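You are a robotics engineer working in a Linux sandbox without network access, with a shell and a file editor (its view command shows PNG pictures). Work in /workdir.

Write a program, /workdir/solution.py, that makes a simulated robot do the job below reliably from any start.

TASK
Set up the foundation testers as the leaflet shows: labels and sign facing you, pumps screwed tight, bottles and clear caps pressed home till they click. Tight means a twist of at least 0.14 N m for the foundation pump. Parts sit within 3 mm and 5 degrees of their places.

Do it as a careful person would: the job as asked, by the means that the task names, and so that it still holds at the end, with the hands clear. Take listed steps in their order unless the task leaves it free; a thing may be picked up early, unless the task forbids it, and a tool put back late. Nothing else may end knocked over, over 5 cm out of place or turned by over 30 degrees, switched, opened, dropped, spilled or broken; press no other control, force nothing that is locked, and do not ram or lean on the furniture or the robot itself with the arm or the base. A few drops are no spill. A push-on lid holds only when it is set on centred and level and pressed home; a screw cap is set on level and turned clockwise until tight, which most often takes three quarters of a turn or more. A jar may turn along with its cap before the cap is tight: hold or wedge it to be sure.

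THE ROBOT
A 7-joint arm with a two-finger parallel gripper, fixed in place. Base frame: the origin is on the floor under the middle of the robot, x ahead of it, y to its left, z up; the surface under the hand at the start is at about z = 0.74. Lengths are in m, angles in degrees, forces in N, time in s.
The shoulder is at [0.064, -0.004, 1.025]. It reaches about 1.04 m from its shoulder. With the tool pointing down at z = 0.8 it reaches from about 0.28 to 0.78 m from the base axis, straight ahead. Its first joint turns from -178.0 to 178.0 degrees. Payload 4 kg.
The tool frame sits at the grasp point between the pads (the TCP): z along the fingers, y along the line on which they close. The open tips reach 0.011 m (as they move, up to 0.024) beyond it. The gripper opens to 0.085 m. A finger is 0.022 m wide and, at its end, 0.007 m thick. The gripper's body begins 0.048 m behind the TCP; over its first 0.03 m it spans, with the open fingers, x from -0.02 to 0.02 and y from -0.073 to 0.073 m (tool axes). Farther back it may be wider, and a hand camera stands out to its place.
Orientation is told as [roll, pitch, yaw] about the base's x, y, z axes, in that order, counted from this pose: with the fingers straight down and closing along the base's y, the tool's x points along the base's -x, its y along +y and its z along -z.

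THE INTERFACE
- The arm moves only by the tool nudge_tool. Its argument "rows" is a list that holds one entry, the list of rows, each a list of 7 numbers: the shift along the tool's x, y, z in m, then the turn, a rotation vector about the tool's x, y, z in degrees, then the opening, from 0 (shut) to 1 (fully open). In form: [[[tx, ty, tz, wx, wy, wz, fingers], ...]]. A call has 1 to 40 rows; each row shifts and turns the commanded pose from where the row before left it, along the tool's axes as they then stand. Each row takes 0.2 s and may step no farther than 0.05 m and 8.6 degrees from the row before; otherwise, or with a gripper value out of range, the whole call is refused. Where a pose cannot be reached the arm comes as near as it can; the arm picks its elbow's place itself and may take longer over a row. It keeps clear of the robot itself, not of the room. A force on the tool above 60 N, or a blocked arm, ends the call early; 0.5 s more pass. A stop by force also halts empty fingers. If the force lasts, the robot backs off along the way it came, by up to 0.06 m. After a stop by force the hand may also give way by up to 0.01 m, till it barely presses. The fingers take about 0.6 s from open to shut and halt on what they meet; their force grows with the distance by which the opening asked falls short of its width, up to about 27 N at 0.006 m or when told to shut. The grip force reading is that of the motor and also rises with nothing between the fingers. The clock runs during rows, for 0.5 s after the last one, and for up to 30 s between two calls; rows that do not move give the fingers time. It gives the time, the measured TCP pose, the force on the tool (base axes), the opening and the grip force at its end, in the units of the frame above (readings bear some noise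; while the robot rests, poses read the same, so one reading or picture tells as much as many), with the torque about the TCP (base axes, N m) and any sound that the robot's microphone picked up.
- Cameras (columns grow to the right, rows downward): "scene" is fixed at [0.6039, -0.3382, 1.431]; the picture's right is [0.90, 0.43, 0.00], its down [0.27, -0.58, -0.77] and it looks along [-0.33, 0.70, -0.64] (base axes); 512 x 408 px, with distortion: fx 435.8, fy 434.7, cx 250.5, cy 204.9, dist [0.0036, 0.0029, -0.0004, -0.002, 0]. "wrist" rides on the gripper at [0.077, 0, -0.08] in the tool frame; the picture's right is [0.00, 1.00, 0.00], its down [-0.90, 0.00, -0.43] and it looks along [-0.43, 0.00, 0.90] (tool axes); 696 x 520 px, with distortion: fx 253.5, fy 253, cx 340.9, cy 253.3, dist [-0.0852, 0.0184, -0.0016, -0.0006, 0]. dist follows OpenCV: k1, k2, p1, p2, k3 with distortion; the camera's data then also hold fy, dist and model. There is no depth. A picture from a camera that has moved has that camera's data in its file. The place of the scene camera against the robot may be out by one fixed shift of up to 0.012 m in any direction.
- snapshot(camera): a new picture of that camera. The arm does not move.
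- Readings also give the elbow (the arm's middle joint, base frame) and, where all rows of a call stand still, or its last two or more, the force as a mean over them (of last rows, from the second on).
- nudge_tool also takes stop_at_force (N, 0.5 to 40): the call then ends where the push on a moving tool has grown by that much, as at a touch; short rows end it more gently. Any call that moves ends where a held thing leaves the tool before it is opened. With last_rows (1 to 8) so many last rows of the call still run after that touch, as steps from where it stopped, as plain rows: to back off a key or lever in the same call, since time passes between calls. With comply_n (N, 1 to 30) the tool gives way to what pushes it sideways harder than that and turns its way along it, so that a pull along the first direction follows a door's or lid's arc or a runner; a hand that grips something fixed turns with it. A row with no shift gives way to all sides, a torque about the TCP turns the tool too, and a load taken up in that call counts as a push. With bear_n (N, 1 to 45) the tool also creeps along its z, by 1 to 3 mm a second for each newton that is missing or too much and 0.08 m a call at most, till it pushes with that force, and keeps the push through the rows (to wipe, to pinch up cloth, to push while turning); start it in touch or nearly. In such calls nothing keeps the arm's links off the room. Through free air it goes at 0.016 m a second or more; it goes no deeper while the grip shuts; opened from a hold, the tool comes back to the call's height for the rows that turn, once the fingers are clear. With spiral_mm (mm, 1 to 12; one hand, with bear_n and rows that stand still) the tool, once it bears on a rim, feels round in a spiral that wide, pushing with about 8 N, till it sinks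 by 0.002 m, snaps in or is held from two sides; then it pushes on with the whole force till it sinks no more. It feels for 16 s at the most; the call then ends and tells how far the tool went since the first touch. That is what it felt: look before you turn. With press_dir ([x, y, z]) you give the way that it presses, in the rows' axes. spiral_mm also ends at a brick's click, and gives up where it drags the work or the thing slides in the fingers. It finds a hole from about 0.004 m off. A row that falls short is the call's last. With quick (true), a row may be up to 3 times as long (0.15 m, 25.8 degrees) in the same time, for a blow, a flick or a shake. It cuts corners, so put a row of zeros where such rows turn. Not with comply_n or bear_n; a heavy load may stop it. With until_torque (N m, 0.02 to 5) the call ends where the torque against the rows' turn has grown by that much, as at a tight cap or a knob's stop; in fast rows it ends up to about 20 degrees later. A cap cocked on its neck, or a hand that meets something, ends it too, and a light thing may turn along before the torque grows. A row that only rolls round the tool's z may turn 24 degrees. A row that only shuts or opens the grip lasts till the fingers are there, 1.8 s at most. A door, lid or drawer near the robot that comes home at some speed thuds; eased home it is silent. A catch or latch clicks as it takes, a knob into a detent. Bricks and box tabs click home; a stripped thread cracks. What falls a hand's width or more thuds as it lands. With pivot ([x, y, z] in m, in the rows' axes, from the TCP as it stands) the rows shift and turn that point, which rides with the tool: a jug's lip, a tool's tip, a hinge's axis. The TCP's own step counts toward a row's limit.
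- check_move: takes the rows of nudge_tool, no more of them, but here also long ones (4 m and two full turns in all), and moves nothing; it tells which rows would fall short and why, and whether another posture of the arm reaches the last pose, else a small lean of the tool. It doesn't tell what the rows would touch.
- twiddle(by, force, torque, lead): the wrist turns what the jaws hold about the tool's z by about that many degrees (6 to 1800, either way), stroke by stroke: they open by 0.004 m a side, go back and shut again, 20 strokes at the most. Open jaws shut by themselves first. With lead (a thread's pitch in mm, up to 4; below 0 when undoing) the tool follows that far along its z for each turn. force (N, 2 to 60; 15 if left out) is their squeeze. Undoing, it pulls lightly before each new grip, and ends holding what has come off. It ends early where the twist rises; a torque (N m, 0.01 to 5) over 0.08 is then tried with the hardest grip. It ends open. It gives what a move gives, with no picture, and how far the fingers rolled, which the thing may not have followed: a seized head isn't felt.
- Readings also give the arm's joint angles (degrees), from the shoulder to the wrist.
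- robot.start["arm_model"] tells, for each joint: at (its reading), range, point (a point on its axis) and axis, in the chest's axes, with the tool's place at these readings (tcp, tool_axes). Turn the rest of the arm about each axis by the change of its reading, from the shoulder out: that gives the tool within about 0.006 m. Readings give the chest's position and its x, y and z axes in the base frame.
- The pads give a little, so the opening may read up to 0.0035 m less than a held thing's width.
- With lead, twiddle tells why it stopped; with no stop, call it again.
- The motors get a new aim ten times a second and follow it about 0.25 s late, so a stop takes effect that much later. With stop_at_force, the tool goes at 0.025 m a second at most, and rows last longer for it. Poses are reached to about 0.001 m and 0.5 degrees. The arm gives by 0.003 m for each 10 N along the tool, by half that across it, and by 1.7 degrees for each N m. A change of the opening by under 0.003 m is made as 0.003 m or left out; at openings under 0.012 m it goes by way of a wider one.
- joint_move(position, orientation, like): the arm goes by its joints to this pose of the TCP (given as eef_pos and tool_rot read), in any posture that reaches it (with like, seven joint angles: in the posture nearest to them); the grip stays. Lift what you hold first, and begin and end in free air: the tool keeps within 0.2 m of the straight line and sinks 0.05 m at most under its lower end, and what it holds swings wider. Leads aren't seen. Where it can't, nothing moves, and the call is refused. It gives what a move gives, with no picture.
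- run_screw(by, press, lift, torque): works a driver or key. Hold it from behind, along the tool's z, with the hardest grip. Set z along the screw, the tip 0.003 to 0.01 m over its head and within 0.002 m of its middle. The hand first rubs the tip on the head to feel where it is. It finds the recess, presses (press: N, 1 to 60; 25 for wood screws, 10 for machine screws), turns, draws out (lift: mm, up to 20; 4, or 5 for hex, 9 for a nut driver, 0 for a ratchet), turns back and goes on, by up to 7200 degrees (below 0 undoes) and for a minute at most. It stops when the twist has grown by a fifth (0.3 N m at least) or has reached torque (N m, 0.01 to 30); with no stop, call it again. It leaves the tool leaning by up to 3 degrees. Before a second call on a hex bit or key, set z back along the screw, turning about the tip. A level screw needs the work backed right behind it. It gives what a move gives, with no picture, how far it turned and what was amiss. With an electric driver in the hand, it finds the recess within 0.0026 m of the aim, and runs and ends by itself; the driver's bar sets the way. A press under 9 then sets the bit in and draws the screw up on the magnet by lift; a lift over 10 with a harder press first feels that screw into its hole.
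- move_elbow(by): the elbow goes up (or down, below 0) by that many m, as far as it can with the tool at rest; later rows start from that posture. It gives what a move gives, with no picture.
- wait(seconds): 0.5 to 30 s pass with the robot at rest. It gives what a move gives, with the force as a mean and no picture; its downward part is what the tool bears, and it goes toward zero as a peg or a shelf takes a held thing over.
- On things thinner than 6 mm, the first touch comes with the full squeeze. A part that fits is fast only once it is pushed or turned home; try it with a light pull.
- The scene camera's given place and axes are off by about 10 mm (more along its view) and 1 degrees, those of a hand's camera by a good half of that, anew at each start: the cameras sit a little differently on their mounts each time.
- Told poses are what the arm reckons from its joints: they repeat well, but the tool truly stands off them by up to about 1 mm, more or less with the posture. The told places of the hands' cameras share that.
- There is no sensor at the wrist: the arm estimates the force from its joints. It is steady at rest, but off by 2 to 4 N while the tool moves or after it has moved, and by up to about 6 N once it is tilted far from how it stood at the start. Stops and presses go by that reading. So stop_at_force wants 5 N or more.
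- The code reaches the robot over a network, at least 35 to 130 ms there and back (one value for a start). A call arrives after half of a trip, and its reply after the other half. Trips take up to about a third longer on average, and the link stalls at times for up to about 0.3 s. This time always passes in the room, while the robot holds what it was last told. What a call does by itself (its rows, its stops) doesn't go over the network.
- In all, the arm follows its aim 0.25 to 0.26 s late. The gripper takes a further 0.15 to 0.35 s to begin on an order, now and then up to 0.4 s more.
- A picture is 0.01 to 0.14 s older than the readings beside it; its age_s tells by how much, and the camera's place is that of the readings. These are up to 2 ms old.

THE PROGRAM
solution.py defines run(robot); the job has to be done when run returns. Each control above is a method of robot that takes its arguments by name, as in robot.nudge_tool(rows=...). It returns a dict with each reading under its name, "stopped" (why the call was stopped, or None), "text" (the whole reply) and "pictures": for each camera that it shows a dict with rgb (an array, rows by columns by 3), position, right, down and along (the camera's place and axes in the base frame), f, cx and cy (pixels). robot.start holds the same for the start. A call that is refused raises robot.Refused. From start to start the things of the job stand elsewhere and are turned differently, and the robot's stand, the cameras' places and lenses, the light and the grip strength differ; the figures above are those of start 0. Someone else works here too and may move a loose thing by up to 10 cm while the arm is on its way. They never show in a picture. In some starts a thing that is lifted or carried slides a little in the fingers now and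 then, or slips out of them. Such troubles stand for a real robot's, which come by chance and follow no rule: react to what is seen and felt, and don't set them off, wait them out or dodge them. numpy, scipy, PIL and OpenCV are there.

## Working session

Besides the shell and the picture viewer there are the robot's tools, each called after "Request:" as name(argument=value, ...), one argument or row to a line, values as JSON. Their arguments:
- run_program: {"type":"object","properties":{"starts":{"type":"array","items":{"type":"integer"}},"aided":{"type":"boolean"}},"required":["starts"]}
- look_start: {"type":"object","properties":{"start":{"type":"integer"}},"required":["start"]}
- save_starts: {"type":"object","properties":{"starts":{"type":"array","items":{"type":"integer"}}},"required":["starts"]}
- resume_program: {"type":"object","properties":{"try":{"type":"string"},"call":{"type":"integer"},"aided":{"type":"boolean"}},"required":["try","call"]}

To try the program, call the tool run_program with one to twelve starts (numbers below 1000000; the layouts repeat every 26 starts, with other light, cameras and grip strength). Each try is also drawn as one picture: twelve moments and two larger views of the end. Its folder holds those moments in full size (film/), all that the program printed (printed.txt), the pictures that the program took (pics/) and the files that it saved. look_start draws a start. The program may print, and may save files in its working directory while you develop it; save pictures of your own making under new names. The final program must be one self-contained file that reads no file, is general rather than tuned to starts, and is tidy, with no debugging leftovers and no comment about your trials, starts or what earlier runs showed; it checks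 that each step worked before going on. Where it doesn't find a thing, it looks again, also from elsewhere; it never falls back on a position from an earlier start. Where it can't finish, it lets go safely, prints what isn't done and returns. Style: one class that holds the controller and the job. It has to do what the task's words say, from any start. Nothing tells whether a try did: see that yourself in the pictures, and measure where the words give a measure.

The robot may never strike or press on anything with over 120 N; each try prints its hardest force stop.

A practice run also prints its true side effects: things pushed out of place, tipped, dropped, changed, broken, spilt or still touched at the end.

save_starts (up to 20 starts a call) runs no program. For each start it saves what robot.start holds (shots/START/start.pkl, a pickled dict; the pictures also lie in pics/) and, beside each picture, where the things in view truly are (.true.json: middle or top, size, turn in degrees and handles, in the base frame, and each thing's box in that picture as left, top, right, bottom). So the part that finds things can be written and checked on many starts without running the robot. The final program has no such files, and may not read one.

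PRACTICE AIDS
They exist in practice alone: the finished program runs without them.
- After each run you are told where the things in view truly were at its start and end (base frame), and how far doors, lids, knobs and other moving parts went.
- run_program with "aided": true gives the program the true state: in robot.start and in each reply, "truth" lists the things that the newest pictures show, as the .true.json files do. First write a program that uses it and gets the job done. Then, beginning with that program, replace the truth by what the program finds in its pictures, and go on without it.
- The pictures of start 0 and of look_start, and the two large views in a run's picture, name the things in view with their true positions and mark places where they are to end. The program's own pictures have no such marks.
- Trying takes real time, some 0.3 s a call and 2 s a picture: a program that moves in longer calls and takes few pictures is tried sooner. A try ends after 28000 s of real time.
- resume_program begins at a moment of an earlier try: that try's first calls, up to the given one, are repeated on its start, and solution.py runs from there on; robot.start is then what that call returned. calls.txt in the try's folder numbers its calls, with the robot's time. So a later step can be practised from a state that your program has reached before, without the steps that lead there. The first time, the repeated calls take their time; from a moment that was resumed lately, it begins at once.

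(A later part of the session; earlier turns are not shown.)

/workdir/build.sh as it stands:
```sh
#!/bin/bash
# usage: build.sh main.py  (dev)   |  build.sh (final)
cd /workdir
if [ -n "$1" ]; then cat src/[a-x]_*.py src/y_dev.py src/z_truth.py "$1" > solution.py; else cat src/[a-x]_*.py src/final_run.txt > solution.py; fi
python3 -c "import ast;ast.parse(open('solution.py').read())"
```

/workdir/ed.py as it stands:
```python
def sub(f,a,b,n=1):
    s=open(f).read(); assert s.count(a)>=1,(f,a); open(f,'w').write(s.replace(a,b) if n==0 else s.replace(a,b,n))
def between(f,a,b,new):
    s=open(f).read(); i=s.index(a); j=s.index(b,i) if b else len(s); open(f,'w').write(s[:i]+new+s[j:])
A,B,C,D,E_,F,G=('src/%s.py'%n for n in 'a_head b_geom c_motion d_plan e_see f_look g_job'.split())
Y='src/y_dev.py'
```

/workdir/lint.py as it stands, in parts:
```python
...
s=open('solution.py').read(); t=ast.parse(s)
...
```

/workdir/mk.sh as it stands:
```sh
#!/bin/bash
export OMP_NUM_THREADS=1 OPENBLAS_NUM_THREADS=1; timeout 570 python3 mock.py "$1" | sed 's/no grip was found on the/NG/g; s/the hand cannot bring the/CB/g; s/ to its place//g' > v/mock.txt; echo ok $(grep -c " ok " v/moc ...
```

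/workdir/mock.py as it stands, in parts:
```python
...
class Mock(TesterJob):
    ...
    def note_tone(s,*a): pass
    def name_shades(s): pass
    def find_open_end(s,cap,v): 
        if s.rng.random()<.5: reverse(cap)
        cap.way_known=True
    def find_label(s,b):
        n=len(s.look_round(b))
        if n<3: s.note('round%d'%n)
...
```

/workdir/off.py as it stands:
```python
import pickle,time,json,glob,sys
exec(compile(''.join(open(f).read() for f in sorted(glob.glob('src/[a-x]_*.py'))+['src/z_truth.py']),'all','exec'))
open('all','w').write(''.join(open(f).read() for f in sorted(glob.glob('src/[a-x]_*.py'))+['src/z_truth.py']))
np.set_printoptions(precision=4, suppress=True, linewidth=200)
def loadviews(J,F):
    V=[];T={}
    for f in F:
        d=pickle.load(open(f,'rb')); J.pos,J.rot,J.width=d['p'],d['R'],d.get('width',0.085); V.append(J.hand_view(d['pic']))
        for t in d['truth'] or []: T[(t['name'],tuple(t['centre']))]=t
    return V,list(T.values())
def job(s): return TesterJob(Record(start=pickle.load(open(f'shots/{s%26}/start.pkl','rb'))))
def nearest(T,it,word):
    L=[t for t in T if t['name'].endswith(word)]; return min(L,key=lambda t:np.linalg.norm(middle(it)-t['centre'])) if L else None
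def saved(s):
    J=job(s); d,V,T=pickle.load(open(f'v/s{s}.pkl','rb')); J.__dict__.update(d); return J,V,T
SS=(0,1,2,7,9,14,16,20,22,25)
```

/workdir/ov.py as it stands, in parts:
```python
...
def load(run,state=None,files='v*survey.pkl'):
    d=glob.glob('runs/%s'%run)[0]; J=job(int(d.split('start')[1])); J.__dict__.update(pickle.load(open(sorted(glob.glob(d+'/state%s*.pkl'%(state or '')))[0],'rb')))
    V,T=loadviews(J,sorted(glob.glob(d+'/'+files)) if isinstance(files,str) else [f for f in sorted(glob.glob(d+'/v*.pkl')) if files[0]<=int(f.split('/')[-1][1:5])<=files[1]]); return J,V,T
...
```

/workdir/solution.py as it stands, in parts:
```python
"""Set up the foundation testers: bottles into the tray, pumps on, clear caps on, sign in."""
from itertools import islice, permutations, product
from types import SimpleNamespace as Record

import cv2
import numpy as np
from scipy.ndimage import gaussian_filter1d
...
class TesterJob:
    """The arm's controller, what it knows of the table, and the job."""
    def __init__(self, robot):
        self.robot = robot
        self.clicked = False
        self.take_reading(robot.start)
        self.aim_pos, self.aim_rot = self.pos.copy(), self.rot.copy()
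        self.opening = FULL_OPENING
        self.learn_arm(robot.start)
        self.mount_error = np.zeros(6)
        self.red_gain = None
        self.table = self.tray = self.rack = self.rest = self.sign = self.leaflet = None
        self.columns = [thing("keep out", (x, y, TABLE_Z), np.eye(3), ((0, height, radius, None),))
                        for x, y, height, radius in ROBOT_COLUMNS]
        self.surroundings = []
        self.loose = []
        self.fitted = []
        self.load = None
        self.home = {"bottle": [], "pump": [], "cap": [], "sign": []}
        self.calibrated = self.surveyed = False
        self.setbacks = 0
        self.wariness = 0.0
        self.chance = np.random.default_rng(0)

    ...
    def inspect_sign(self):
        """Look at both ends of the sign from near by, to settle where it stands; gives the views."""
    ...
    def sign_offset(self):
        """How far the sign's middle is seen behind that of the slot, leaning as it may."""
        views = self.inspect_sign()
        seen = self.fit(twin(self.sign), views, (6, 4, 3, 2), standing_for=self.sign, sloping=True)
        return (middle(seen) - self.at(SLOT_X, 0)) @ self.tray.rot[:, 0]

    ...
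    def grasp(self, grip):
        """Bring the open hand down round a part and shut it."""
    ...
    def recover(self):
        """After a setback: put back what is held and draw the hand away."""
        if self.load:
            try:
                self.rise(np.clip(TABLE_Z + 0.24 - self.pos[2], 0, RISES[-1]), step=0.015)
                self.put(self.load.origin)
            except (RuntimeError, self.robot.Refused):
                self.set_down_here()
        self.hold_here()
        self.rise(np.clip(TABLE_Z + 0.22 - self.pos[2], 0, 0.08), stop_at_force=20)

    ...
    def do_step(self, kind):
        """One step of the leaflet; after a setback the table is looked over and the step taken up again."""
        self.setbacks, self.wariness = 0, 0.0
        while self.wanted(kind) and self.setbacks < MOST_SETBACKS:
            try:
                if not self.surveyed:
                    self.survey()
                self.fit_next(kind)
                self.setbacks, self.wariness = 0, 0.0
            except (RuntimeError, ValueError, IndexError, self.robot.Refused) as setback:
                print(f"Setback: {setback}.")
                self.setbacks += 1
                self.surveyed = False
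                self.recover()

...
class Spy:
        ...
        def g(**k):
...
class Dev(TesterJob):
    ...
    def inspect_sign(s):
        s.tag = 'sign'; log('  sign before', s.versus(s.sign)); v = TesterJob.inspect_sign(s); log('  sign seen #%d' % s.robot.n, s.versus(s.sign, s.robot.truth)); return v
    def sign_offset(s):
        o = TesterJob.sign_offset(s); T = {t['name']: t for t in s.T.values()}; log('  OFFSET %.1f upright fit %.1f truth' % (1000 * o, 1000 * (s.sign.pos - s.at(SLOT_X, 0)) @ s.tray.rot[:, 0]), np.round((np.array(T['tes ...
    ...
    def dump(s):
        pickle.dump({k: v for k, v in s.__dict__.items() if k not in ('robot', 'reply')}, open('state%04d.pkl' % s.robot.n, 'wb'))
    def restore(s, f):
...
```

Request:
resume_program(
  try="036_start134",
  call=621,
  aided=true,
)

```text
start 134: the program ran to its end; ended at 2236 s after 349 calls; force stops 0; side effects: none; picture: runs/042_start134/film.png
truly, at the start (base frame, m): tester sign middle [0.345, 0.554, 0.824], turned -47.0 degrees; square ivory bottle middle [0.24, 0.366, 0.758], turned 61.0 degrees; foundation pump middle [0.585, 0.287, 0.753], turned 22.0 degrees; clear pump cap middle [0.342, 0.288, 0.756], turned 83.0 degrees; square honey bottle middle [0.208, 0.493, 0.758], turned 126.0 degrees; foundation pump middle [0.452, 0.16, 0.753], turned -103.0 degrees; clear pump cap middle [0.44, 0.236, 0.756], turned 30.0 degrees; square mocha bottle middle [0.415, 0.089, 0.758], turned -75.0 degrees; foundation pump middle [0.52, 0.135, 0.753], turned -64.0 degrees; clear pump cap middle [0.338, 0.192, 0.756], turned -143.0 degrees; pump rack middle [0.587, 0.134, 0.771], turned -45.0 degrees; grooved post middle [0.624, -0.093, 0.834], turned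 -45.0 degrees; grooved post middle [0.681, -0.036, 0.834], turned -45.0 degrees; globe bulb middle [0.653, -0.158, 0.782], turned -45.0 degrees; globe bulb middle [0.699, -0.111, 0.782], turned -45.0 degrees; bulb and post rack middle [0.678, -0.09, 0.755], turned -45.0 degrees
truly, at the end (base frame, m): tester sign middle [0.468, 0.349, 0.83], turned -45.0 degrees; square ivory bottle middle [0.392, 0.365, 0.789], turned -45.0 degrees; foundation pump middle [0.392, 0.365, 0.807], turned -62.0 degrees; clear pump cap middle [0.392, 0.365, 0.837], turned -105.0 degrees; square honey bottle middle [0.438, 0.318, 0.789], turned -45.0 degrees; foundation pump middle [0.438, 0.318, 0.807], turned -59.0 degrees; clear pump cap middle [0.485, 0.272, 0.837], turned 105.0 degrees; square mocha bottle middle [0.485, 0.272, 0.789], turned -45.0 degrees; foundation pump middle [0.485, 0.272, 0.807], turned -90.0 degrees; clear pump cap middle [0.438, 0.318, 0.837], turned 104.0 degrees; pump rack middle [0.588, 0.135, 0.771], turned -45.0 degrees; grooved post middle [0.681, -0.036, 0.834], turned -45.0 degrees; leaflet middle [0.621, 0.501, 0.873], turned -45.0 degrees; grooved post middle [0.624, -0.093, 0.834], turned -45.0 degrees; bulb and post rack middle [0.678, -0.09, 0.755], turned -45.0 degrees; globe bulb middle [0.699, -0.111, 0.782], turned -45.0 degrees
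truly, parts that move: light switch rocker turns from -7 (shut) to 7 (open) degrees: 7 at the start, 7 to 7 on the way, 7 at the end
```

```bash
cd /workdir && grep -E "OFFSET|FAIL|FORCE|let go" runs/042_start134/log.txt | cut -c1-150
```

```text
  let go at [ 1.7 -0.2 -0.1]
  OFFSET 0.9 upright fit 3.1 truth [1.2 0. ] 1
FORCE -7
  let go at [0. 0. 0.]
  OFFSET -3.0 upright fit -5.6 truth [-3.  0.] 2
  let go at [0. 0. 0.]
  OFFSET 1.2 upright fit 3.7 truth [1.2 0. ] 1
FORCE 7
  let go at [0. 0. 0.]
  OFFSET 2.1 upright fit 5.2 truth [2.7 0. ] 2
  let go at [0. 0. 0.]
  OFFSET 0.4 upright fit 1.4 truth [1.2 0. ] 1
FORCE -5
  let go at [0. 0. 0.]
  OFFSET -2.5 upright fit -2.9 truth [-2.3 -0.7] 2
  let go at [0. 0. 0.]
  OFFSET 0.9 upright fit 2.2 truth [1.2 0. ] 1
FORCE 0
  let go at [0. 0. 0.]
  OFFSET -3.8 upright fit -6.8 truth [-3.  0.] 3
  let go at [0. 0. 0.]
  OFFSET 1.2 upright fit 3.2 truth [1.9 0.7] 1
FORCE 5
  let go at [0. 0. 0.]
  OFFSET 5.8 upright fit 4.7 truth [1.9 0.7] 2
  let go at [0. 0. 0.]
  OFFSET -0.7 upright fit -0.4 truth [-0.2  0. ] 0
FORCE -8
  let go at [0. 0. 0.]
  OFFSET -3.7 upright fit -6.6 truth [-3.  0.] 3
  let go at [0. 0. 0.]
  OFFSET 1.5 upright fit 3.5 truth [1.9 0.7] 1
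FORCE -1
  let go at [0. 0. 0.]
  OFFSET 2.4 upright fit 5.8 truth [2.7 0. ] 3
  let go at [0. 0. 0.]
  OFFSET 0.6 upright fit 1.0 truth [0.5 0.7] 1
FORCE 1
  let go at [0. 0. 0.]
  OFFSET 0.3 upright fit 1.5 truth [0.5 0.7] 1
```

```bash
cd /workdir && python3 - <<'EOF'
from ed import *
sub(A,'"""Set up the foundation testers: bottles into the tray, pumps on, clear caps on, sign in."""','''"""Set up the foundation testers: bottles into the tray, pumps on, clear caps on, sign in.

The hand's camera is calibrated on the tray, and the parts are found by their outlines against the table.
A part is stood up on the pump rack, taken again from above and felt into its place. Bottles and caps
count as done when they click, a pump when it will turn no further, the sign when it is seen to stand straight.
"""''')
sub(C,"        self.robot = robot\n","        self.robot = robot\n        self.troubles = (RuntimeError, ValueError, IndexError, cv2.error, robot.Refused)\n")
sub(G,"except (RuntimeError, self.robot.Refused):","except self.troubles:",0)
sub(G,"except (RuntimeError, ValueError, IndexError, self.robot.Refused) as setback:","except self.troubles as setback:")
sub(Y,"if k not in ('robot', 'reply')}","if k not in ('robot', 'reply', 'troubles')}")
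sub('off.py',"Record(start=pickle","Record(Refused=KeyError,start=pickle")
sub('mock.py',"    def name_shades(s): pass\n","    def name_shades(s): pass\n    def sign_offset(s):\n        s.inspect_sign(); return s.rng.choice([0,0.003])\n    def grasp(s,g):\n        s.nextw=g.load.width; TesterJob.grasp(s,g)\n")
EOF
./build.sh && python3 lint.py | grep -v "attr once"; grep -n "except" solution.py; ./mk.sh "list(range(26))"; cp solution.py final_043.py; cp -r src src_043; python3 -c "
import random; random.seed(5); L=[0,2,4,6,11,13,15,17,19,21,23,25]; print([random.randrange(200,38000)*26+l for l in L])"
```

```text
unused run
unused __init__
1926 lines
726:        except self.robot.Refused:
1728:            except self.troubles:
1900:            except self.troubles as setback:
1911:        except self.troubles:
ok 26 of 26
13 ok cpu31(r4) t781 len1125 zmean0.155 hi0.07 zmax0.24 edge0.00 emax-0.040 B2 b1 B6 b0 B0 B1 b1 P2 P6 p1 P0 P5 p0 P0 P6 p0 C1 c0 C1 c0 C2 c0 s0 !!the sign leans in its slot s0 
18 ok cpu29(r4) t840 len1185 zmean0.147 hi0.05 zmax0.21 edge0.02 emax-0.019 P12 B4 b0 B5 b0 B0 B1 b0 P6 p0 P0 P5 p0 P0 P5 p0 C4 c0 C1 c0 C0 C1 c0 s0 !!the sign leans in its slot s0 
[440440, 616098, 908340, 54606, 798601, 429559, 93563, 272471, 198113, 638711, 804463, 425359]
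```

Request:
run_program(
  starts=[440440,616098,908340,54606,798601,429559,93563,272471,198113,638711,804463,425359],
)

```text
start 440440: the program ran to its end; ended at 1559 s after 576 calls; force stops 0; side effects: none; picture: runs/043_start440440/film.png
truly, at the start (base frame, m): tester sign middle [0.312, 0.602, 0.824], turned -45.0 degrees; square ivory bottle middle [0.203, 0.49, 0.758], turned -69.0 degrees; foundation pump middle [0.501, 0.054, 0.753], turned -84.0 degrees; clear pump cap middle [0.331, 0.258, 0.756], turned 110.0 degrees; square honey bottle middle [0.232, 0.346, 0.758], turned 57.0 degrees; foundation pump middle [0.367, 0.296, 0.753], turned 13.0 degrees; clear pump cap middle [0.108, 0.41, 0.756], turned -159.0 degrees; square mocha bottle middle [0.376, 0.172, 0.758], turned -132.0 degrees; foundation pump middle [0.605, 0.109, 0.753], turned -54.0 degrees; clear pump cap middle [0.545, 0.274, 0.756], turned -104.0 degrees; pump rack middle [0.552, 0.17, 0.771], turned -45.0 degrees; grooved post middle [0.589, -0.057, 0.834], turned -45.0 degrees; grooved post middle [0.646, -0.001, 0.834], turned -45.0 degrees; globe bulb middle [0.664, -0.076, 0.782], turned -45.0 degrees; globe bulb middle [0.617, -0.122, 0.782], turned -45.0 degrees; bulb and post rack middle [0.643, -0.054, 0.755], turned -45.0 degrees
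truly, at the end (base frame, m): tester sign middle [0.434, 0.384, 0.83], turned -45.0 degrees; square ivory bottle middle [0.356, 0.4, 0.789], turned -45.0 degrees; foundation pump middle [0.45, 0.307, 0.807], turned -45.0 degrees; clear pump cap middle [0.356, 0.4, 0.837], turned -140.0 degrees; square honey bottle middle [0.403, 0.354, 0.789], turned -45.0 degrees; foundation pump middle [0.403, 0.354, 0.807], turned -30.0 degrees; clear pump cap middle [0.403, 0.354, 0.837], turned 162.0 degrees; square mocha bottle middle [0.45, 0.307, 0.789], turned -45.0 degrees; foundation pump middle [0.356, 0.4, 0.807], turned 0.0 degrees; clear pump cap middle [0.45, 0.307, 0.837], turned 148.0 degrees; pump rack middle [0.552, 0.17, 0.771], turned -45.0 degrees; leaflet middle [0.586, 0.536, 0.873], turned -45.0 degrees; sign rest middle [0.312, 0.602, 0.753], turned -45.0 degrees
Setback: the cap is not where it was seen.
The testers are set up.

start 616098: the program ran to its end; ended at 1760 s after 689 calls; force stops 0; side effects: none; picture: runs/043_start616098/film.png
truly, at the start (base frame, m): tester sign middle [0.454, 0.531, 0.824], turned -45.0 degrees; square ivory bottle middle [0.52, 0.424, 0.758], turned 153.0 degrees; foundation pump middle [0.66, 0.22, 0.753], turned -54.0 degrees; clear pump cap middle [0.395, 0.484, 0.756], turned -111.0 degrees; square honey bottle middle [0.605, 0.386, 0.758], turned -124.0 degrees; foundation pump middle [0.617, -0.038, 0.753], turned -72.0 degrees; clear pump cap middle [0.445, 0.184, 0.756], turned 89.0 degrees; square mocha bottle middle [0.346, 0.344, 0.758], turned 65.0 degrees; foundation pump middle [0.497, 0.097, 0.753], turned 137.0 degrees; clear pump cap middle [0.398, 0.296, 0.756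], turned -142.0 degrees; pump rack middle [0.693, 0.099, 0.771], turned -45.0 degrees; sign rest middle [0.453, 0.53, 0.753], turned -45.0 degrees
truly, at the end (base frame, m): tester sign middle [0.576, 0.314, 0.83], turned -45.0 degrees; square ivory bottle middle [0.498, 0.33, 0.789], turned -45.0 degrees; foundation pump middle [0.544, 0.283, 0.807], turned -30.0 degrees; clear pump cap middle [0.498, 0.33, 0.837], turned 136.0 degrees; square honey bottle middle [0.544, 0.283, 0.789], turned -45.0 degrees; foundation pump middle [0.498, 0.33, 0.807], turned -14.0 degrees; clear pump cap middle [0.591, 0.236, 0.837], turned -44.0 degrees; square mocha bottle middle [0.591, 0.236, 0.789], turned -45.0 degrees; foundation pump middle [0.591, 0.236, 0.807], turned 120.0 degrees; clear pump cap middle [0.544, 0.283, 0.837], turned 119.0 degrees; pump rack middle [0.693, 0.099, 0.771], turned -45.0 degrees; leaflet middle [0.727, 0.466, 0.873], turned -45.0 degrees; sign rest middle [0.453, 0.531, 0.753], turned -45.0 degrees
Setback: the fingers did not get the cap.
Setback: the cap does not stand where it was left.
The testers are set up.

start 908340: the program ran to its end; ended at 1436 s after 577 calls; force stops 0; side effects: none; picture: runs/043_start908340/film.png
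truly, at the start (base frame, m): tester sign middle [0.345, 0.554, 0.824], turned -47.0 degrees; square ivory bottle middle [0.24, 0.366, 0.758], turned 61.0 degrees; foundation pump middle [0.585, 0.287, 0.753], turned 22.0 degrees; clear pump cap middle [0.342, 0.288, 0.756], turned 83.0 degrees; square honey bottle middle [0.208, 0.493, 0.758], turned 126.0 degrees; foundation pump middle [0.452, 0.16, 0.753], turned -103.0 degrees; clear pump cap middle [0.44, 0.236, 0.756], turned 30.0 degrees; square mocha bottle middle [0.415, 0.089, 0.758], turned -75.0 degrees; foundation pump middle [0.52, 0.135, 0.753], turned -64.0 degrees; clear pump cap middle [0.338, 0.192, 0.756], turned -143.0 degrees; grooved post middle [0.624, -0.093, 0.834], turned -45.0 degrees; grooved post middle [0.681, -0.036, 0.834], turned -45.0 degrees; globe bulb middle [0.653, -0.158, 0.782], turned -45.0 degrees; pump rack middle [0.587, 0.134, 0.771], turned -45.0 degrees; globe bulb middle [0.699, -0.111, 0.782], turned -45.0 degrees; bulb and post rack middle [0.678, -0.09, 0.755], turned -45.0 degrees
truly, at the end (base frame, m): tester sign middle [0.469, 0.349, 0.83], turned -45.0 degrees; square ivory bottle middle [0.392, 0.365, 0.789], turned -45.0 degrees; foundation pump middle [0.392, 0.365, 0.807], turned -44.0 degrees; clear pump cap middle [0.485, 0.272, 0.837], turned 121.0 degrees; square honey bottle middle [0.438, 0.318, 0.789], turned -45.0 degrees; foundation pump middle [0.438, 0.318, 0.807], turned -43.0 degrees; clear pump cap middle [0.438, 0.318, 0.837], turned 108.0 degrees; square mocha bottle middle [0.485, 0.272, 0.789], turned -45.0 degrees; foundation pump middle [0.485, 0.272, 0.807], turned -88.0 degrees; clear pump cap middle [0.392, 0.365, 0.837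], turned 105.0 degrees; pump rack middle [0.588, 0.135, 0.771], turned -45.0 degrees; leaflet middle [0.621, 0.501, 0.873], turned -45.0 degrees; sign rest middle [0.346, 0.555, 0.753], turned -47.0 degrees
Setback: the sign did not go down into its slot.
The testers are set up.

start 54606: the program ran to its end; ended at 1630 s after 598 calls; force stops 0; side effects: none; picture: runs/043_start54606/film.png
truly, at the start (base frame, m): tester sign middle [0.446, 0.596, 0.824], turned -45.0 degrees; square ivory bottle middle [0.478, 0.243, 0.758], turned -56.0 degrees; foundation pump middle [0.564, 0.155, 0.753], turned -34.0 degrees; clear pump cap middle [0.474, 0.466, 0.756], turned -53.0 degrees; square honey bottle middle [0.56, 0.477, 0.758], turned 43.0 degrees; foundation pump middle [0.408, 0.195, 0.753], turned -131.0 degrees; clear pump cap middle [0.613, 0.05, 0.756], turned 177.0 degrees; square mocha bottle middle [0.32, 0.45, 0.758], turned 33.0 degrees; foundation pump middle [0.745, 0.286, 0.753], turned 61.0 degrees; clear pump cap middle [0.668, 0.236, 0.756], turned -95.0 degrees; sign rest middle [0.445, 0.595, 0.753], turned -45.0 degrees
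truly, at the end (base frame, m): tester sign middle [0.575, 0.384, 0.83], turned -45.0 degrees; square ivory bottle middle [0.498, 0.4, 0.789], turned -45.0 degrees; foundation pump middle [0.544, 0.354, 0.807], turned -88.0 degrees; clear pump cap middle [0.591, 0.307, 0.837], turned 103.0 degrees; square honey bottle middle [0.544, 0.354, 0.789], turned -45.0 degrees; foundation pump middle [0.591, 0.307, 0.807], turned -104.0 degrees; clear pump cap middle [0.498, 0.4, 0.837], turned 45.0 degrees; square mocha bottle middle [0.591, 0.307, 0.789], turned -45.0 degrees; foundation pump middle [0.498, 0.4, 0.807], turned -105.0 degrees; clear pump cap middle [0.544, 0.354, 0.837], turned 121.0 degrees; pump rack middle [0.695, 0.172, 0.771], turned -45.0 degrees; leaflet middle [0.714, 0.54, 0.873], turned -45.0 degrees; sign rest middle [0.447, 0.596, 0.753], turned -46.0 degrees
The testers are set up.

start 798601: the program ran to its end; ended at 1669 s after 601 calls; force stops 0; side effects: none; picture: runs/043_start798601/film.png
truly, at the start (base frame, m): tester sign middle [0.442, 0.577, 0.824], turned -38.0 degrees; square ivory bottle middle [0.4, 0.251, 0.758], turned 147.0 degrees; foundation pump middle [0.614, 0.265, 0.753], turned -4.0 degrees; clear pump cap middle [0.479, 0.293, 0.756], turned 110.0 degrees; square honey bottle middle [0.315, 0.539, 0.758], turned 26.0 degrees; foundation pump middle [0.582, 0.085, 0.753], turned -88.0 degrees; clear pump cap middle [0.522, 0.252, 0.756], turned -129.0 degrees; square mocha bottle middle [0.389, 0.416, 0.758], turned 98.0 degrees; foundation pump middle [0.463, 0.158, 0.753], turned -49.0 degrees; clear pump cap middle [0.285, 0.377, 0.756], turned 47.0 degrees; sign rest middle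 [0.441, 0.576, 0.753], turned -38.0 degrees; pump rack middle [0.658, 0.205, 0.771], turned -45.0 degrees
truly, at the end (base frame, m): tester sign middle [0.539, 0.42, 0.83], turned -45.0 degrees; square ivory bottle middle [0.462, 0.436, 0.789], turned -45.0 degrees; foundation pump middle [0.556, 0.342, 0.807], turned -105.0 degrees; clear pump cap middle [0.509, 0.389, 0.837], turned -154.0 degrees; square honey bottle middle [0.509, 0.389, 0.789], turned -46.0 degrees; foundation pump middle [0.462, 0.436, 0.807], turned 165.0 degrees; clear pump cap middle [0.556, 0.342, 0.837], turned 108.0 degrees; square mocha bottle middle [0.556, 0.342, 0.789], turned -44.0 degrees; foundation pump middle [0.509, 0.389, 0.807], turned -105.0 degrees; clear pump cap middle [0.462, 0.436, 0.837], turned 88.0 degrees; sign rest middle [0.442, 0.577, 0.753], turned -38.0 degrees; pump rack middle [0.659, 0.206, 0.771], turned -45.0 degrees; leaflet middle [0.692, 0.572, 0.873], turned -45.0 degrees
The testers are set up.

start 429559: the program ran to its end; ended at 1536 s after 572 calls; force stops 0; side effects: none; picture: runs/043_start429559/film.png
truly, at the start (base frame, m): tester sign middle [0.328, 0.534, 0.824], turned -58.0 degrees; square ivory bottle middle [0.462, 0.434, 0.758], turned 95.0 degrees; foundation pump middle [0.507, 0.001, 0.753], turned -92.0 degrees; clear pump cap middle [0.429, 0.222, 0.756], turned -26.0 degrees; square honey bottle middle [0.249, 0.279, 0.758], turned 8.0 degrees; foundation pump middle [0.518, 0.419, 0.753], turned 49.0 degrees; clear pump cap middle [0.249, 0.421, 0.756], turned 106.0 degrees; square mocha bottle middle [0.203, 0.34, 0.758], turned -141.0 degrees; foundation pump middle [0.332, 0.197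, 0.753], turned -97.0 degrees; clear pump cap middle [0.312, 0.336, 0.756], turned -32.0 degrees; sign rest middle [0.326, 0.534, 0.753], turned -58.0 degrees
truly, at the end (base frame, m): tester sign middle [0.469, 0.348, 0.83], turned -45.0 degrees; square ivory bottle middle [0.392, 0.365, 0.789], turned -44.0 degrees; foundation pump middle [0.485, 0.272, 0.807], turned -120.0 degrees; clear pump cap middle [0.485, 0.272, 0.837], turned 77.0 degrees; square honey bottle middle [0.438, 0.318, 0.789], turned -45.0 degrees; foundation pump middle [0.392, 0.365, 0.807], turned 150.0 degrees; clear pump cap middle [0.438, 0.318, 0.837], turned -108.0 degrees; square mocha bottle middle [0.485, 0.272, 0.789], turned -45.0 degrees; foundation pump middle [0.438, 0.318, 0.807], turned -90.0 degrees; clear pump cap middle [0.392, 0.365, 0.837], turned 94.0 degrees; pump rack middle [0.589, 0.138, 0.771], turned -45.0 degrees; leaflet middle [0.602, 0.52, 0.873], turned -43.0 degrees; sign rest middle [0.327, 0.534, 0.753], turned -58.0 degrees
The testers are set up.

start 93563: the program ran to its end; ended at 1615 s after 600 calls; force stops 0; side effects: none; picture: runs/043_start93563/film.png
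truly, at the start (base frame, m): tester sign middle [0.418, 0.496, 0.824], turned -45.0 degrees; square ivory bottle middle [0.44, 0.381, 0.758], turned -3.0 degrees; foundation pump middle [0.63, 0.287, 0.753], turned 127.0 degrees; clear pump cap middle [0.341, 0.239, 0.756], turned 17.0 degrees; square honey bottle middle [0.292, 0.35, 0.758], turned 166.0 degrees; foundation pump middle [0.789, 0.159, 0.753], turned -50.0 degrees; clear pump cap middle [0.442, 0.221, 0.756], turned -77.0 degrees; square mocha bottle middle [0.464, 0.103, 0.758], turned -166.0 degrees; foundation pump middle [0.584, 0.361, 0.753], turned 19.0 degrees; clear pump cap middle [0.384, 0.164, 0.756], turned 123.0 degrees; sign rest middle [0.417, 0.495, 0.753], turned -45.0 degrees
truly, at the end (base frame, m): tester sign middle [0.539, 0.279, 0.83], turned -45.0 degrees; square ivory bottle middle [0.462, 0.294, 0.789], turned -45.0 degrees; foundation pump middle [0.556, 0.201, 0.807], turned -60.0 degrees; clear pump cap middle [0.556, 0.201, 0.837], turned 120.0 degrees; square honey bottle middle [0.509, 0.247, 0.789], turned -45.0 degrees; foundation pump middle [0.462, 0.294, 0.807], turned -45.0 degrees; clear pump cap middle [0.462, 0.294, 0.837], turned -180.0 degrees; square mocha bottle middle [0.556, 0.201, 0.789], turned -45.0 degrees; foundation pump middle [0.509, 0.247, 0.807], turned -60.0 degrees; clear pump cap middle [0.509, 0.247, 0.837], turned 131.0 degrees; pump rack middle [0.658, 0.064, 0.771], turned -45.0 degrees; leaflet middle [0.692, 0.43, 0.873], turned -45.0 degrees; sign rest middle [0.418, 0.495, 0.753], turned -45.0 degrees
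Setback: the cap is not where it was seen.
The testers are set up.

start 272471: the program ran to its end; ended at 1404 s after 531 calls; force stops 0; side effects: none; picture: runs/043_start272471/film.png
truly, at the start (base frame, m): tester sign middle [0.421, 0.541, 0.824], turned -54.0 degrees; square ivory bottle middle [0.358, 0.376, 0.758], turned 156.0 degrees; foundation pump middle [0.566, 0.018, 0.753], turned -175.0 degrees; clear pump cap middle [0.396, 0.445, 0.756], turned -76.0 degrees; square honey bottle middle [0.221, 0.386, 0.758], turned 56.0 degrees; foundation pump middle [0.786, 0.17, 0.753], turned -128.0 degrees; clear pump cap middle [0.445, 0.268, 0.756], turned -19.0 degrees; square mocha bottle middle [0.323, 0.28, 0.758], turned 65.0 degrees; foundation pump middle [0.521, 0.176, 0.753], turned -138.0 degrees; clear pump cap middle [0.496, 0.099, 0.756], turned 139.0 degrees; pump rack middle [0.658, 0.134, 0.771], turned -45.0 degrees; grooved post middle [0.695, -0.093, 0.834], turned -45.0 degrees; grooved post middle [0.752, -0.036, 0.834], turned -45.0 degrees
truly, at the end (base frame, m): tester sign middle [0.54, 0.349, 0.83], turned -45.0 degrees; square ivory bottle middle [0.462, 0.365, 0.789], turned -45.0 degrees; foundation pump middle [0.462, 0.365, 0.807], turned -12.0 degrees; clear pump cap middle [0.556, 0.272, 0.837], turned 164.0 degrees; square honey bottle middle [0.509, 0.318, 0.789], turned -44.0 degrees; foundation pump middle [0.556, 0.272, 0.807], turned -13.0 degrees; clear pump cap middle [0.509, 0.318, 0.837], turned 132.0 degrees; square mocha bottle middle [0.556, 0.272, 0.789], turned -45.0 degrees; foundation pump middle [0.509, 0.318, 0.807], turned -46.0 degrees; clear pump cap middle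 [0.462, 0.365, 0.837], turned 153.0 degrees; pump rack middle [0.66, 0.138, 0.771], turned -45.0 degrees; leaflet middle [0.724, 0.461, 0.873], turned -44.0 degrees; sign rest middle [0.422, 0.542, 0.753], turned -54.0 degrees
The testers are set up.

start 198113: the program ran to its end; ended at 1470 s after 571 calls; force stops 0; side effects: none; picture: runs/043_start198113/film.png
truly, at the start (base frame, m): tester sign middle [0.367, 0.559, 0.824], turned -49.0 degrees; square ivory bottle middle [0.146, 0.32, 0.758], turned -95.0 degrees; foundation pump middle [0.487, 0.037, 0.753], turned -106.0 degrees; clear pump cap middle [0.225, 0.448, 0.756], turned -39.0 degrees; square honey bottle middle [0.252, 0.517, 0.758], turned 151.0 degrees; foundation pump middle [0.532, 0.407, 0.753], turned 36.0 degrees; clear pump cap middle [0.518, 0.171, 0.756], turned 131.0 degrees; square mocha bottle middle [0.252, 0.343, 0.758], turned 152.0 degrees; foundation pump middle [0.633, 0.266, 0.753], turned -138.0 degrees; clear pump cap middle [0.42, 0.224, 0.756], turned -147.0 degrees; sign rest middle [0.366, 0.558, 0.753], turned -49.0 degrees; leaflet middle [0.635, 0.494, 0.873], turned -45.0 degrees
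truly, at the end (base frame, m): tester sign middle [0.469, 0.349, 0.83], turned -45.0 degrees; square ivory bottle middle [0.392, 0.365, 0.789], turned -45.0 degrees; foundation pump middle [0.392, 0.365, 0.807], turned -56.0 degrees; clear pump cap middle [0.438, 0.318, 0.837], turned 136.0 degrees; square honey bottle middle [0.438, 0.318, 0.789], turned -45.0 degrees; foundation pump middle [0.438, 0.318, 0.807], turned -57.0 degrees; clear pump cap middle [0.485, 0.272, 0.837], turned 100.0 degrees; square mocha bottle middle [0.485, 0.272, 0.789], turned -44.0 degrees; foundation pump middle [0.485, 0.272, 0.807], turned -44.0 degrees; clear pump cap middle [0.392, 0.365, 0.837], turned 123.0 degrees; pump rack middle [0.588, 0.136, 0.771], turned -45.0 degrees; leaflet middle [0.635, 0.494, 0.873], turned -45.0 degrees; sign rest middle [0.367, 0.559, 0.753], turned -49.0 degrees
The testers are set up.

start 638711: the program ran to its end; ended at 1620 s after 603 calls; force stops 0; side effects: none; picture: runs/043_start638711/film.png
truly, at the start (base frame, m): tester sign middle [0.405, 0.591, 0.824], turned -45.0 degrees; square ivory bottle middle [0.197, 0.431, 0.758], turned 17.0 degrees; foundation pump middle [0.547, 0.19, 0.753], turned -84.0 degrees; clear pump cap middle [0.292, 0.474, 0.756], turned -95.0 degrees; square honey bottle middle [0.373, 0.519, 0.758], turned -42.0 degrees; foundation pump middle [0.63, 0.04, 0.757], turned 19.0 degrees; clear pump cap middle [0.529, 0.451, 0.756], turned 72.0 degrees; square mocha bottle middle [0.317, 0.331, 0.758], turned 28.0 degrees; foundation pump middle [0.62, 0.38, 0.753], turned 27.0 degrees; clear pump cap middle [0.459, 0.247, 0.756], turned 153.0 degrees; sign rest middle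 [0.404, 0.59, 0.753], turned -45.0 degrees
truly, at the end (base frame, m): tester sign middle [0.504, 0.384, 0.83], turned -45.0 degrees; square ivory bottle middle [0.427, 0.4, 0.789], turned -45.0 degrees; foundation pump middle [0.427, 0.4, 0.807], turned 30.0 degrees; clear pump cap middle [0.52, 0.307, 0.837], turned 169.0 degrees; square honey bottle middle [0.474, 0.354, 0.789], turned -45.0 degrees; foundation pump middle [0.52, 0.307, 0.807], turned -45.0 degrees; clear pump cap middle [0.427, 0.4, 0.837], turned -152.0 degrees; square mocha bottle middle [0.52, 0.307, 0.789], turned -45.0 degrees; foundation pump middle [0.474, 0.354, 0.807], turned -12.0 degrees; clear pump cap middle [0.474, 0.354, 0.837], turned 175.0 degrees; pump rack middle [0.623, 0.17, 0.771], turned -45.0 degrees; leaflet middle [0.657, 0.536, 0.873], turned -45.0 degrees; sign rest middle [0.406, 0.592, 0.753], turned -45.0 degrees
Setback: the bottle is not where it was seen.
The testers are set up.

start 804463: the program ran to its end; ended at 1558 s after 588 calls; force stops 0; side effects: none; picture: runs/043_start804463/film.png
truly, at the start (base frame, m): tester sign middle [0.418, 0.635, 0.824], turned -46.0 degrees; square ivory bottle middle [0.234, 0.558, 0.758], turned -52.0 degrees; foundation pump middle [0.417, 0.274, 0.753], turned -160.0 degrees; clear pump cap middle [0.34, 0.592, 0.756], turned -143.0 degrees; square honey bottle middle [0.396, 0.415, 0.758], turned 117.0 degrees; foundation pump middle [0.598, 0.385, 0.753], turned -28.0 degrees; clear pump cap middle [0.315, 0.426, 0.756], turned -49.0 degrees; square mocha bottle middle [0.57, 0.478, 0.758], turned -67.0 degrees; foundation pump middle [0.798, 0.305, 0.753], turned -112.0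 degrees; clear pump cap middle [0.188, 0.483, 0.756], turned 99.0 degrees
truly, at the end (base frame, m): tester sign middle [0.504, 0.455, 0.83], turned -45.0 degrees; square ivory bottle middle [0.427, 0.471, 0.789], turned -45.0 degrees; foundation pump middle [0.427, 0.471, 0.807], turned 31.0 degrees; clear pump cap middle [0.474, 0.424, 0.837], turned -167.0 degrees; square honey bottle middle [0.474, 0.424, 0.789], turned -45.0 degrees; foundation pump middle [0.474, 0.424, 0.807], turned 18.0 degrees; clear pump cap middle [0.427, 0.471, 0.837], turned -168.0 degrees; square mocha bottle middle [0.52, 0.378, 0.789], turned -45.0 degrees; foundation pump middle [0.52, 0.378, 0.807], turned -29.0 degrees; clear pump cap middle [0.52, 0.378, 0.837], turned -43.0 degrees; pump rack middle [0.623, 0.242, 0.771], turned -45.0 degrees; leaflet middle [0.668, 0.591, 0.873], turned -46.0 degrees; sign rest middle [0.418, 0.636, 0.753], turned -46.0 degrees
The testers are set up.

start 425359: the program ran to its end; ended at 1610 s after 615 calls; force stops 0; side effects: none; picture: runs/043_start425359/film.png
truly, at the start (base frame, m): tester sign middle [0.529, 0.52, 0.824], turned -45.0 degrees; square ivory bottle middle [0.392, 0.246, 0.758], turned -33.0 degrees; foundation pump middle [0.577, 0.186, 0.753], turned -114.0 degrees; clear pump cap middle [0.442, 0.365, 0.756], turned -75.0 degrees; square honey bottle middle [0.654, 0.397, 0.758], turned 130.0 degrees; foundation pump middle [0.85, 0.222, 0.753], turned 43.0 degrees; clear pump cap middle [0.734, 0.32, 0.756], turned -46.0 degrees; square mocha bottle middle [0.49, 0.423, 0.758], turned -26.0 degrees; foundation pump middle [0.585, 0.079, 0.753], turned -152.0 degrees; clear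 pump cap middle [0.471, 0.19, 0.756], turned -33.0 degrees; sign rest middle [0.528, 0.519, 0.753], turned -45.0 degrees
truly, at the end (base frame, m): tester sign middle [0.645, 0.314, 0.83], turned -45.0 degrees; square ivory bottle middle [0.569, 0.33, 0.789], turned -45.0 degrees; foundation pump middle [0.662, 0.236, 0.807], turned -60.0 degrees; clear pump cap middle [0.569, 0.33, 0.837], turned 106.0 degrees; square honey bottle middle [0.615, 0.283, 0.789], turned -45.0 degrees; foundation pump middle [0.615, 0.283, 0.807], turned 135.0 degrees; clear pump cap middle [0.662, 0.236, 0.837], turned 103.0 degrees; square mocha bottle middle [0.662, 0.236, 0.789], turned -45.0 degrees; foundation pump middle [0.569, 0.33, 0.807], turned 135.0 degrees; clear pump cap middle [0.615, 0.283, 0.837], turned 130.0 degrees; pump rack middle [0.765, 0.1, 0.771], turned -45.0 degrees; leaflet middle [0.798, 0.466, 0.873], turned -45.0 degrees; sign rest middle [0.53, 0.52, 0.753], turned -45.0 degrees
Setback: the bottle slipped out of the fingers.
The testers are set up.
```

```bash
cd /workdir && cmp solution.py final_043.py && echo SAME && python3 -c "import ast;t=ast.parse(open('solution.py').read());print([n.name for n in t.body if isinstance(n,(ast.ClassDef,ast.FunctionDef))])" && wc -l solution.py && grep -nE "open\(|pickle|truth|imwrite|np\.save|np\.load|start0|trial" solution.py | head
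```

```text
SAME
['turn', 'combinations_of', 'apply', 'unit', 'wrap', 'bearing', 'angle_between', 'effort', 'lying', 'thing', 'twin', 'flat', 'resting', 'pointing_down', 'stands', 'upright', 'ground', 'on_rack', 'middle', 'waist', 'distance_to', 'corners', 'hand_balls', 'in_line_of_sight', 'grown', 'reverse', 'patch', 'blueness', 'make_view', 'remount', 'project', 'sample', 'outline', 'find_steps', 'edge_field', 'agreement', 'match', 'TesterJob', 'run']
1925 solution.py
```

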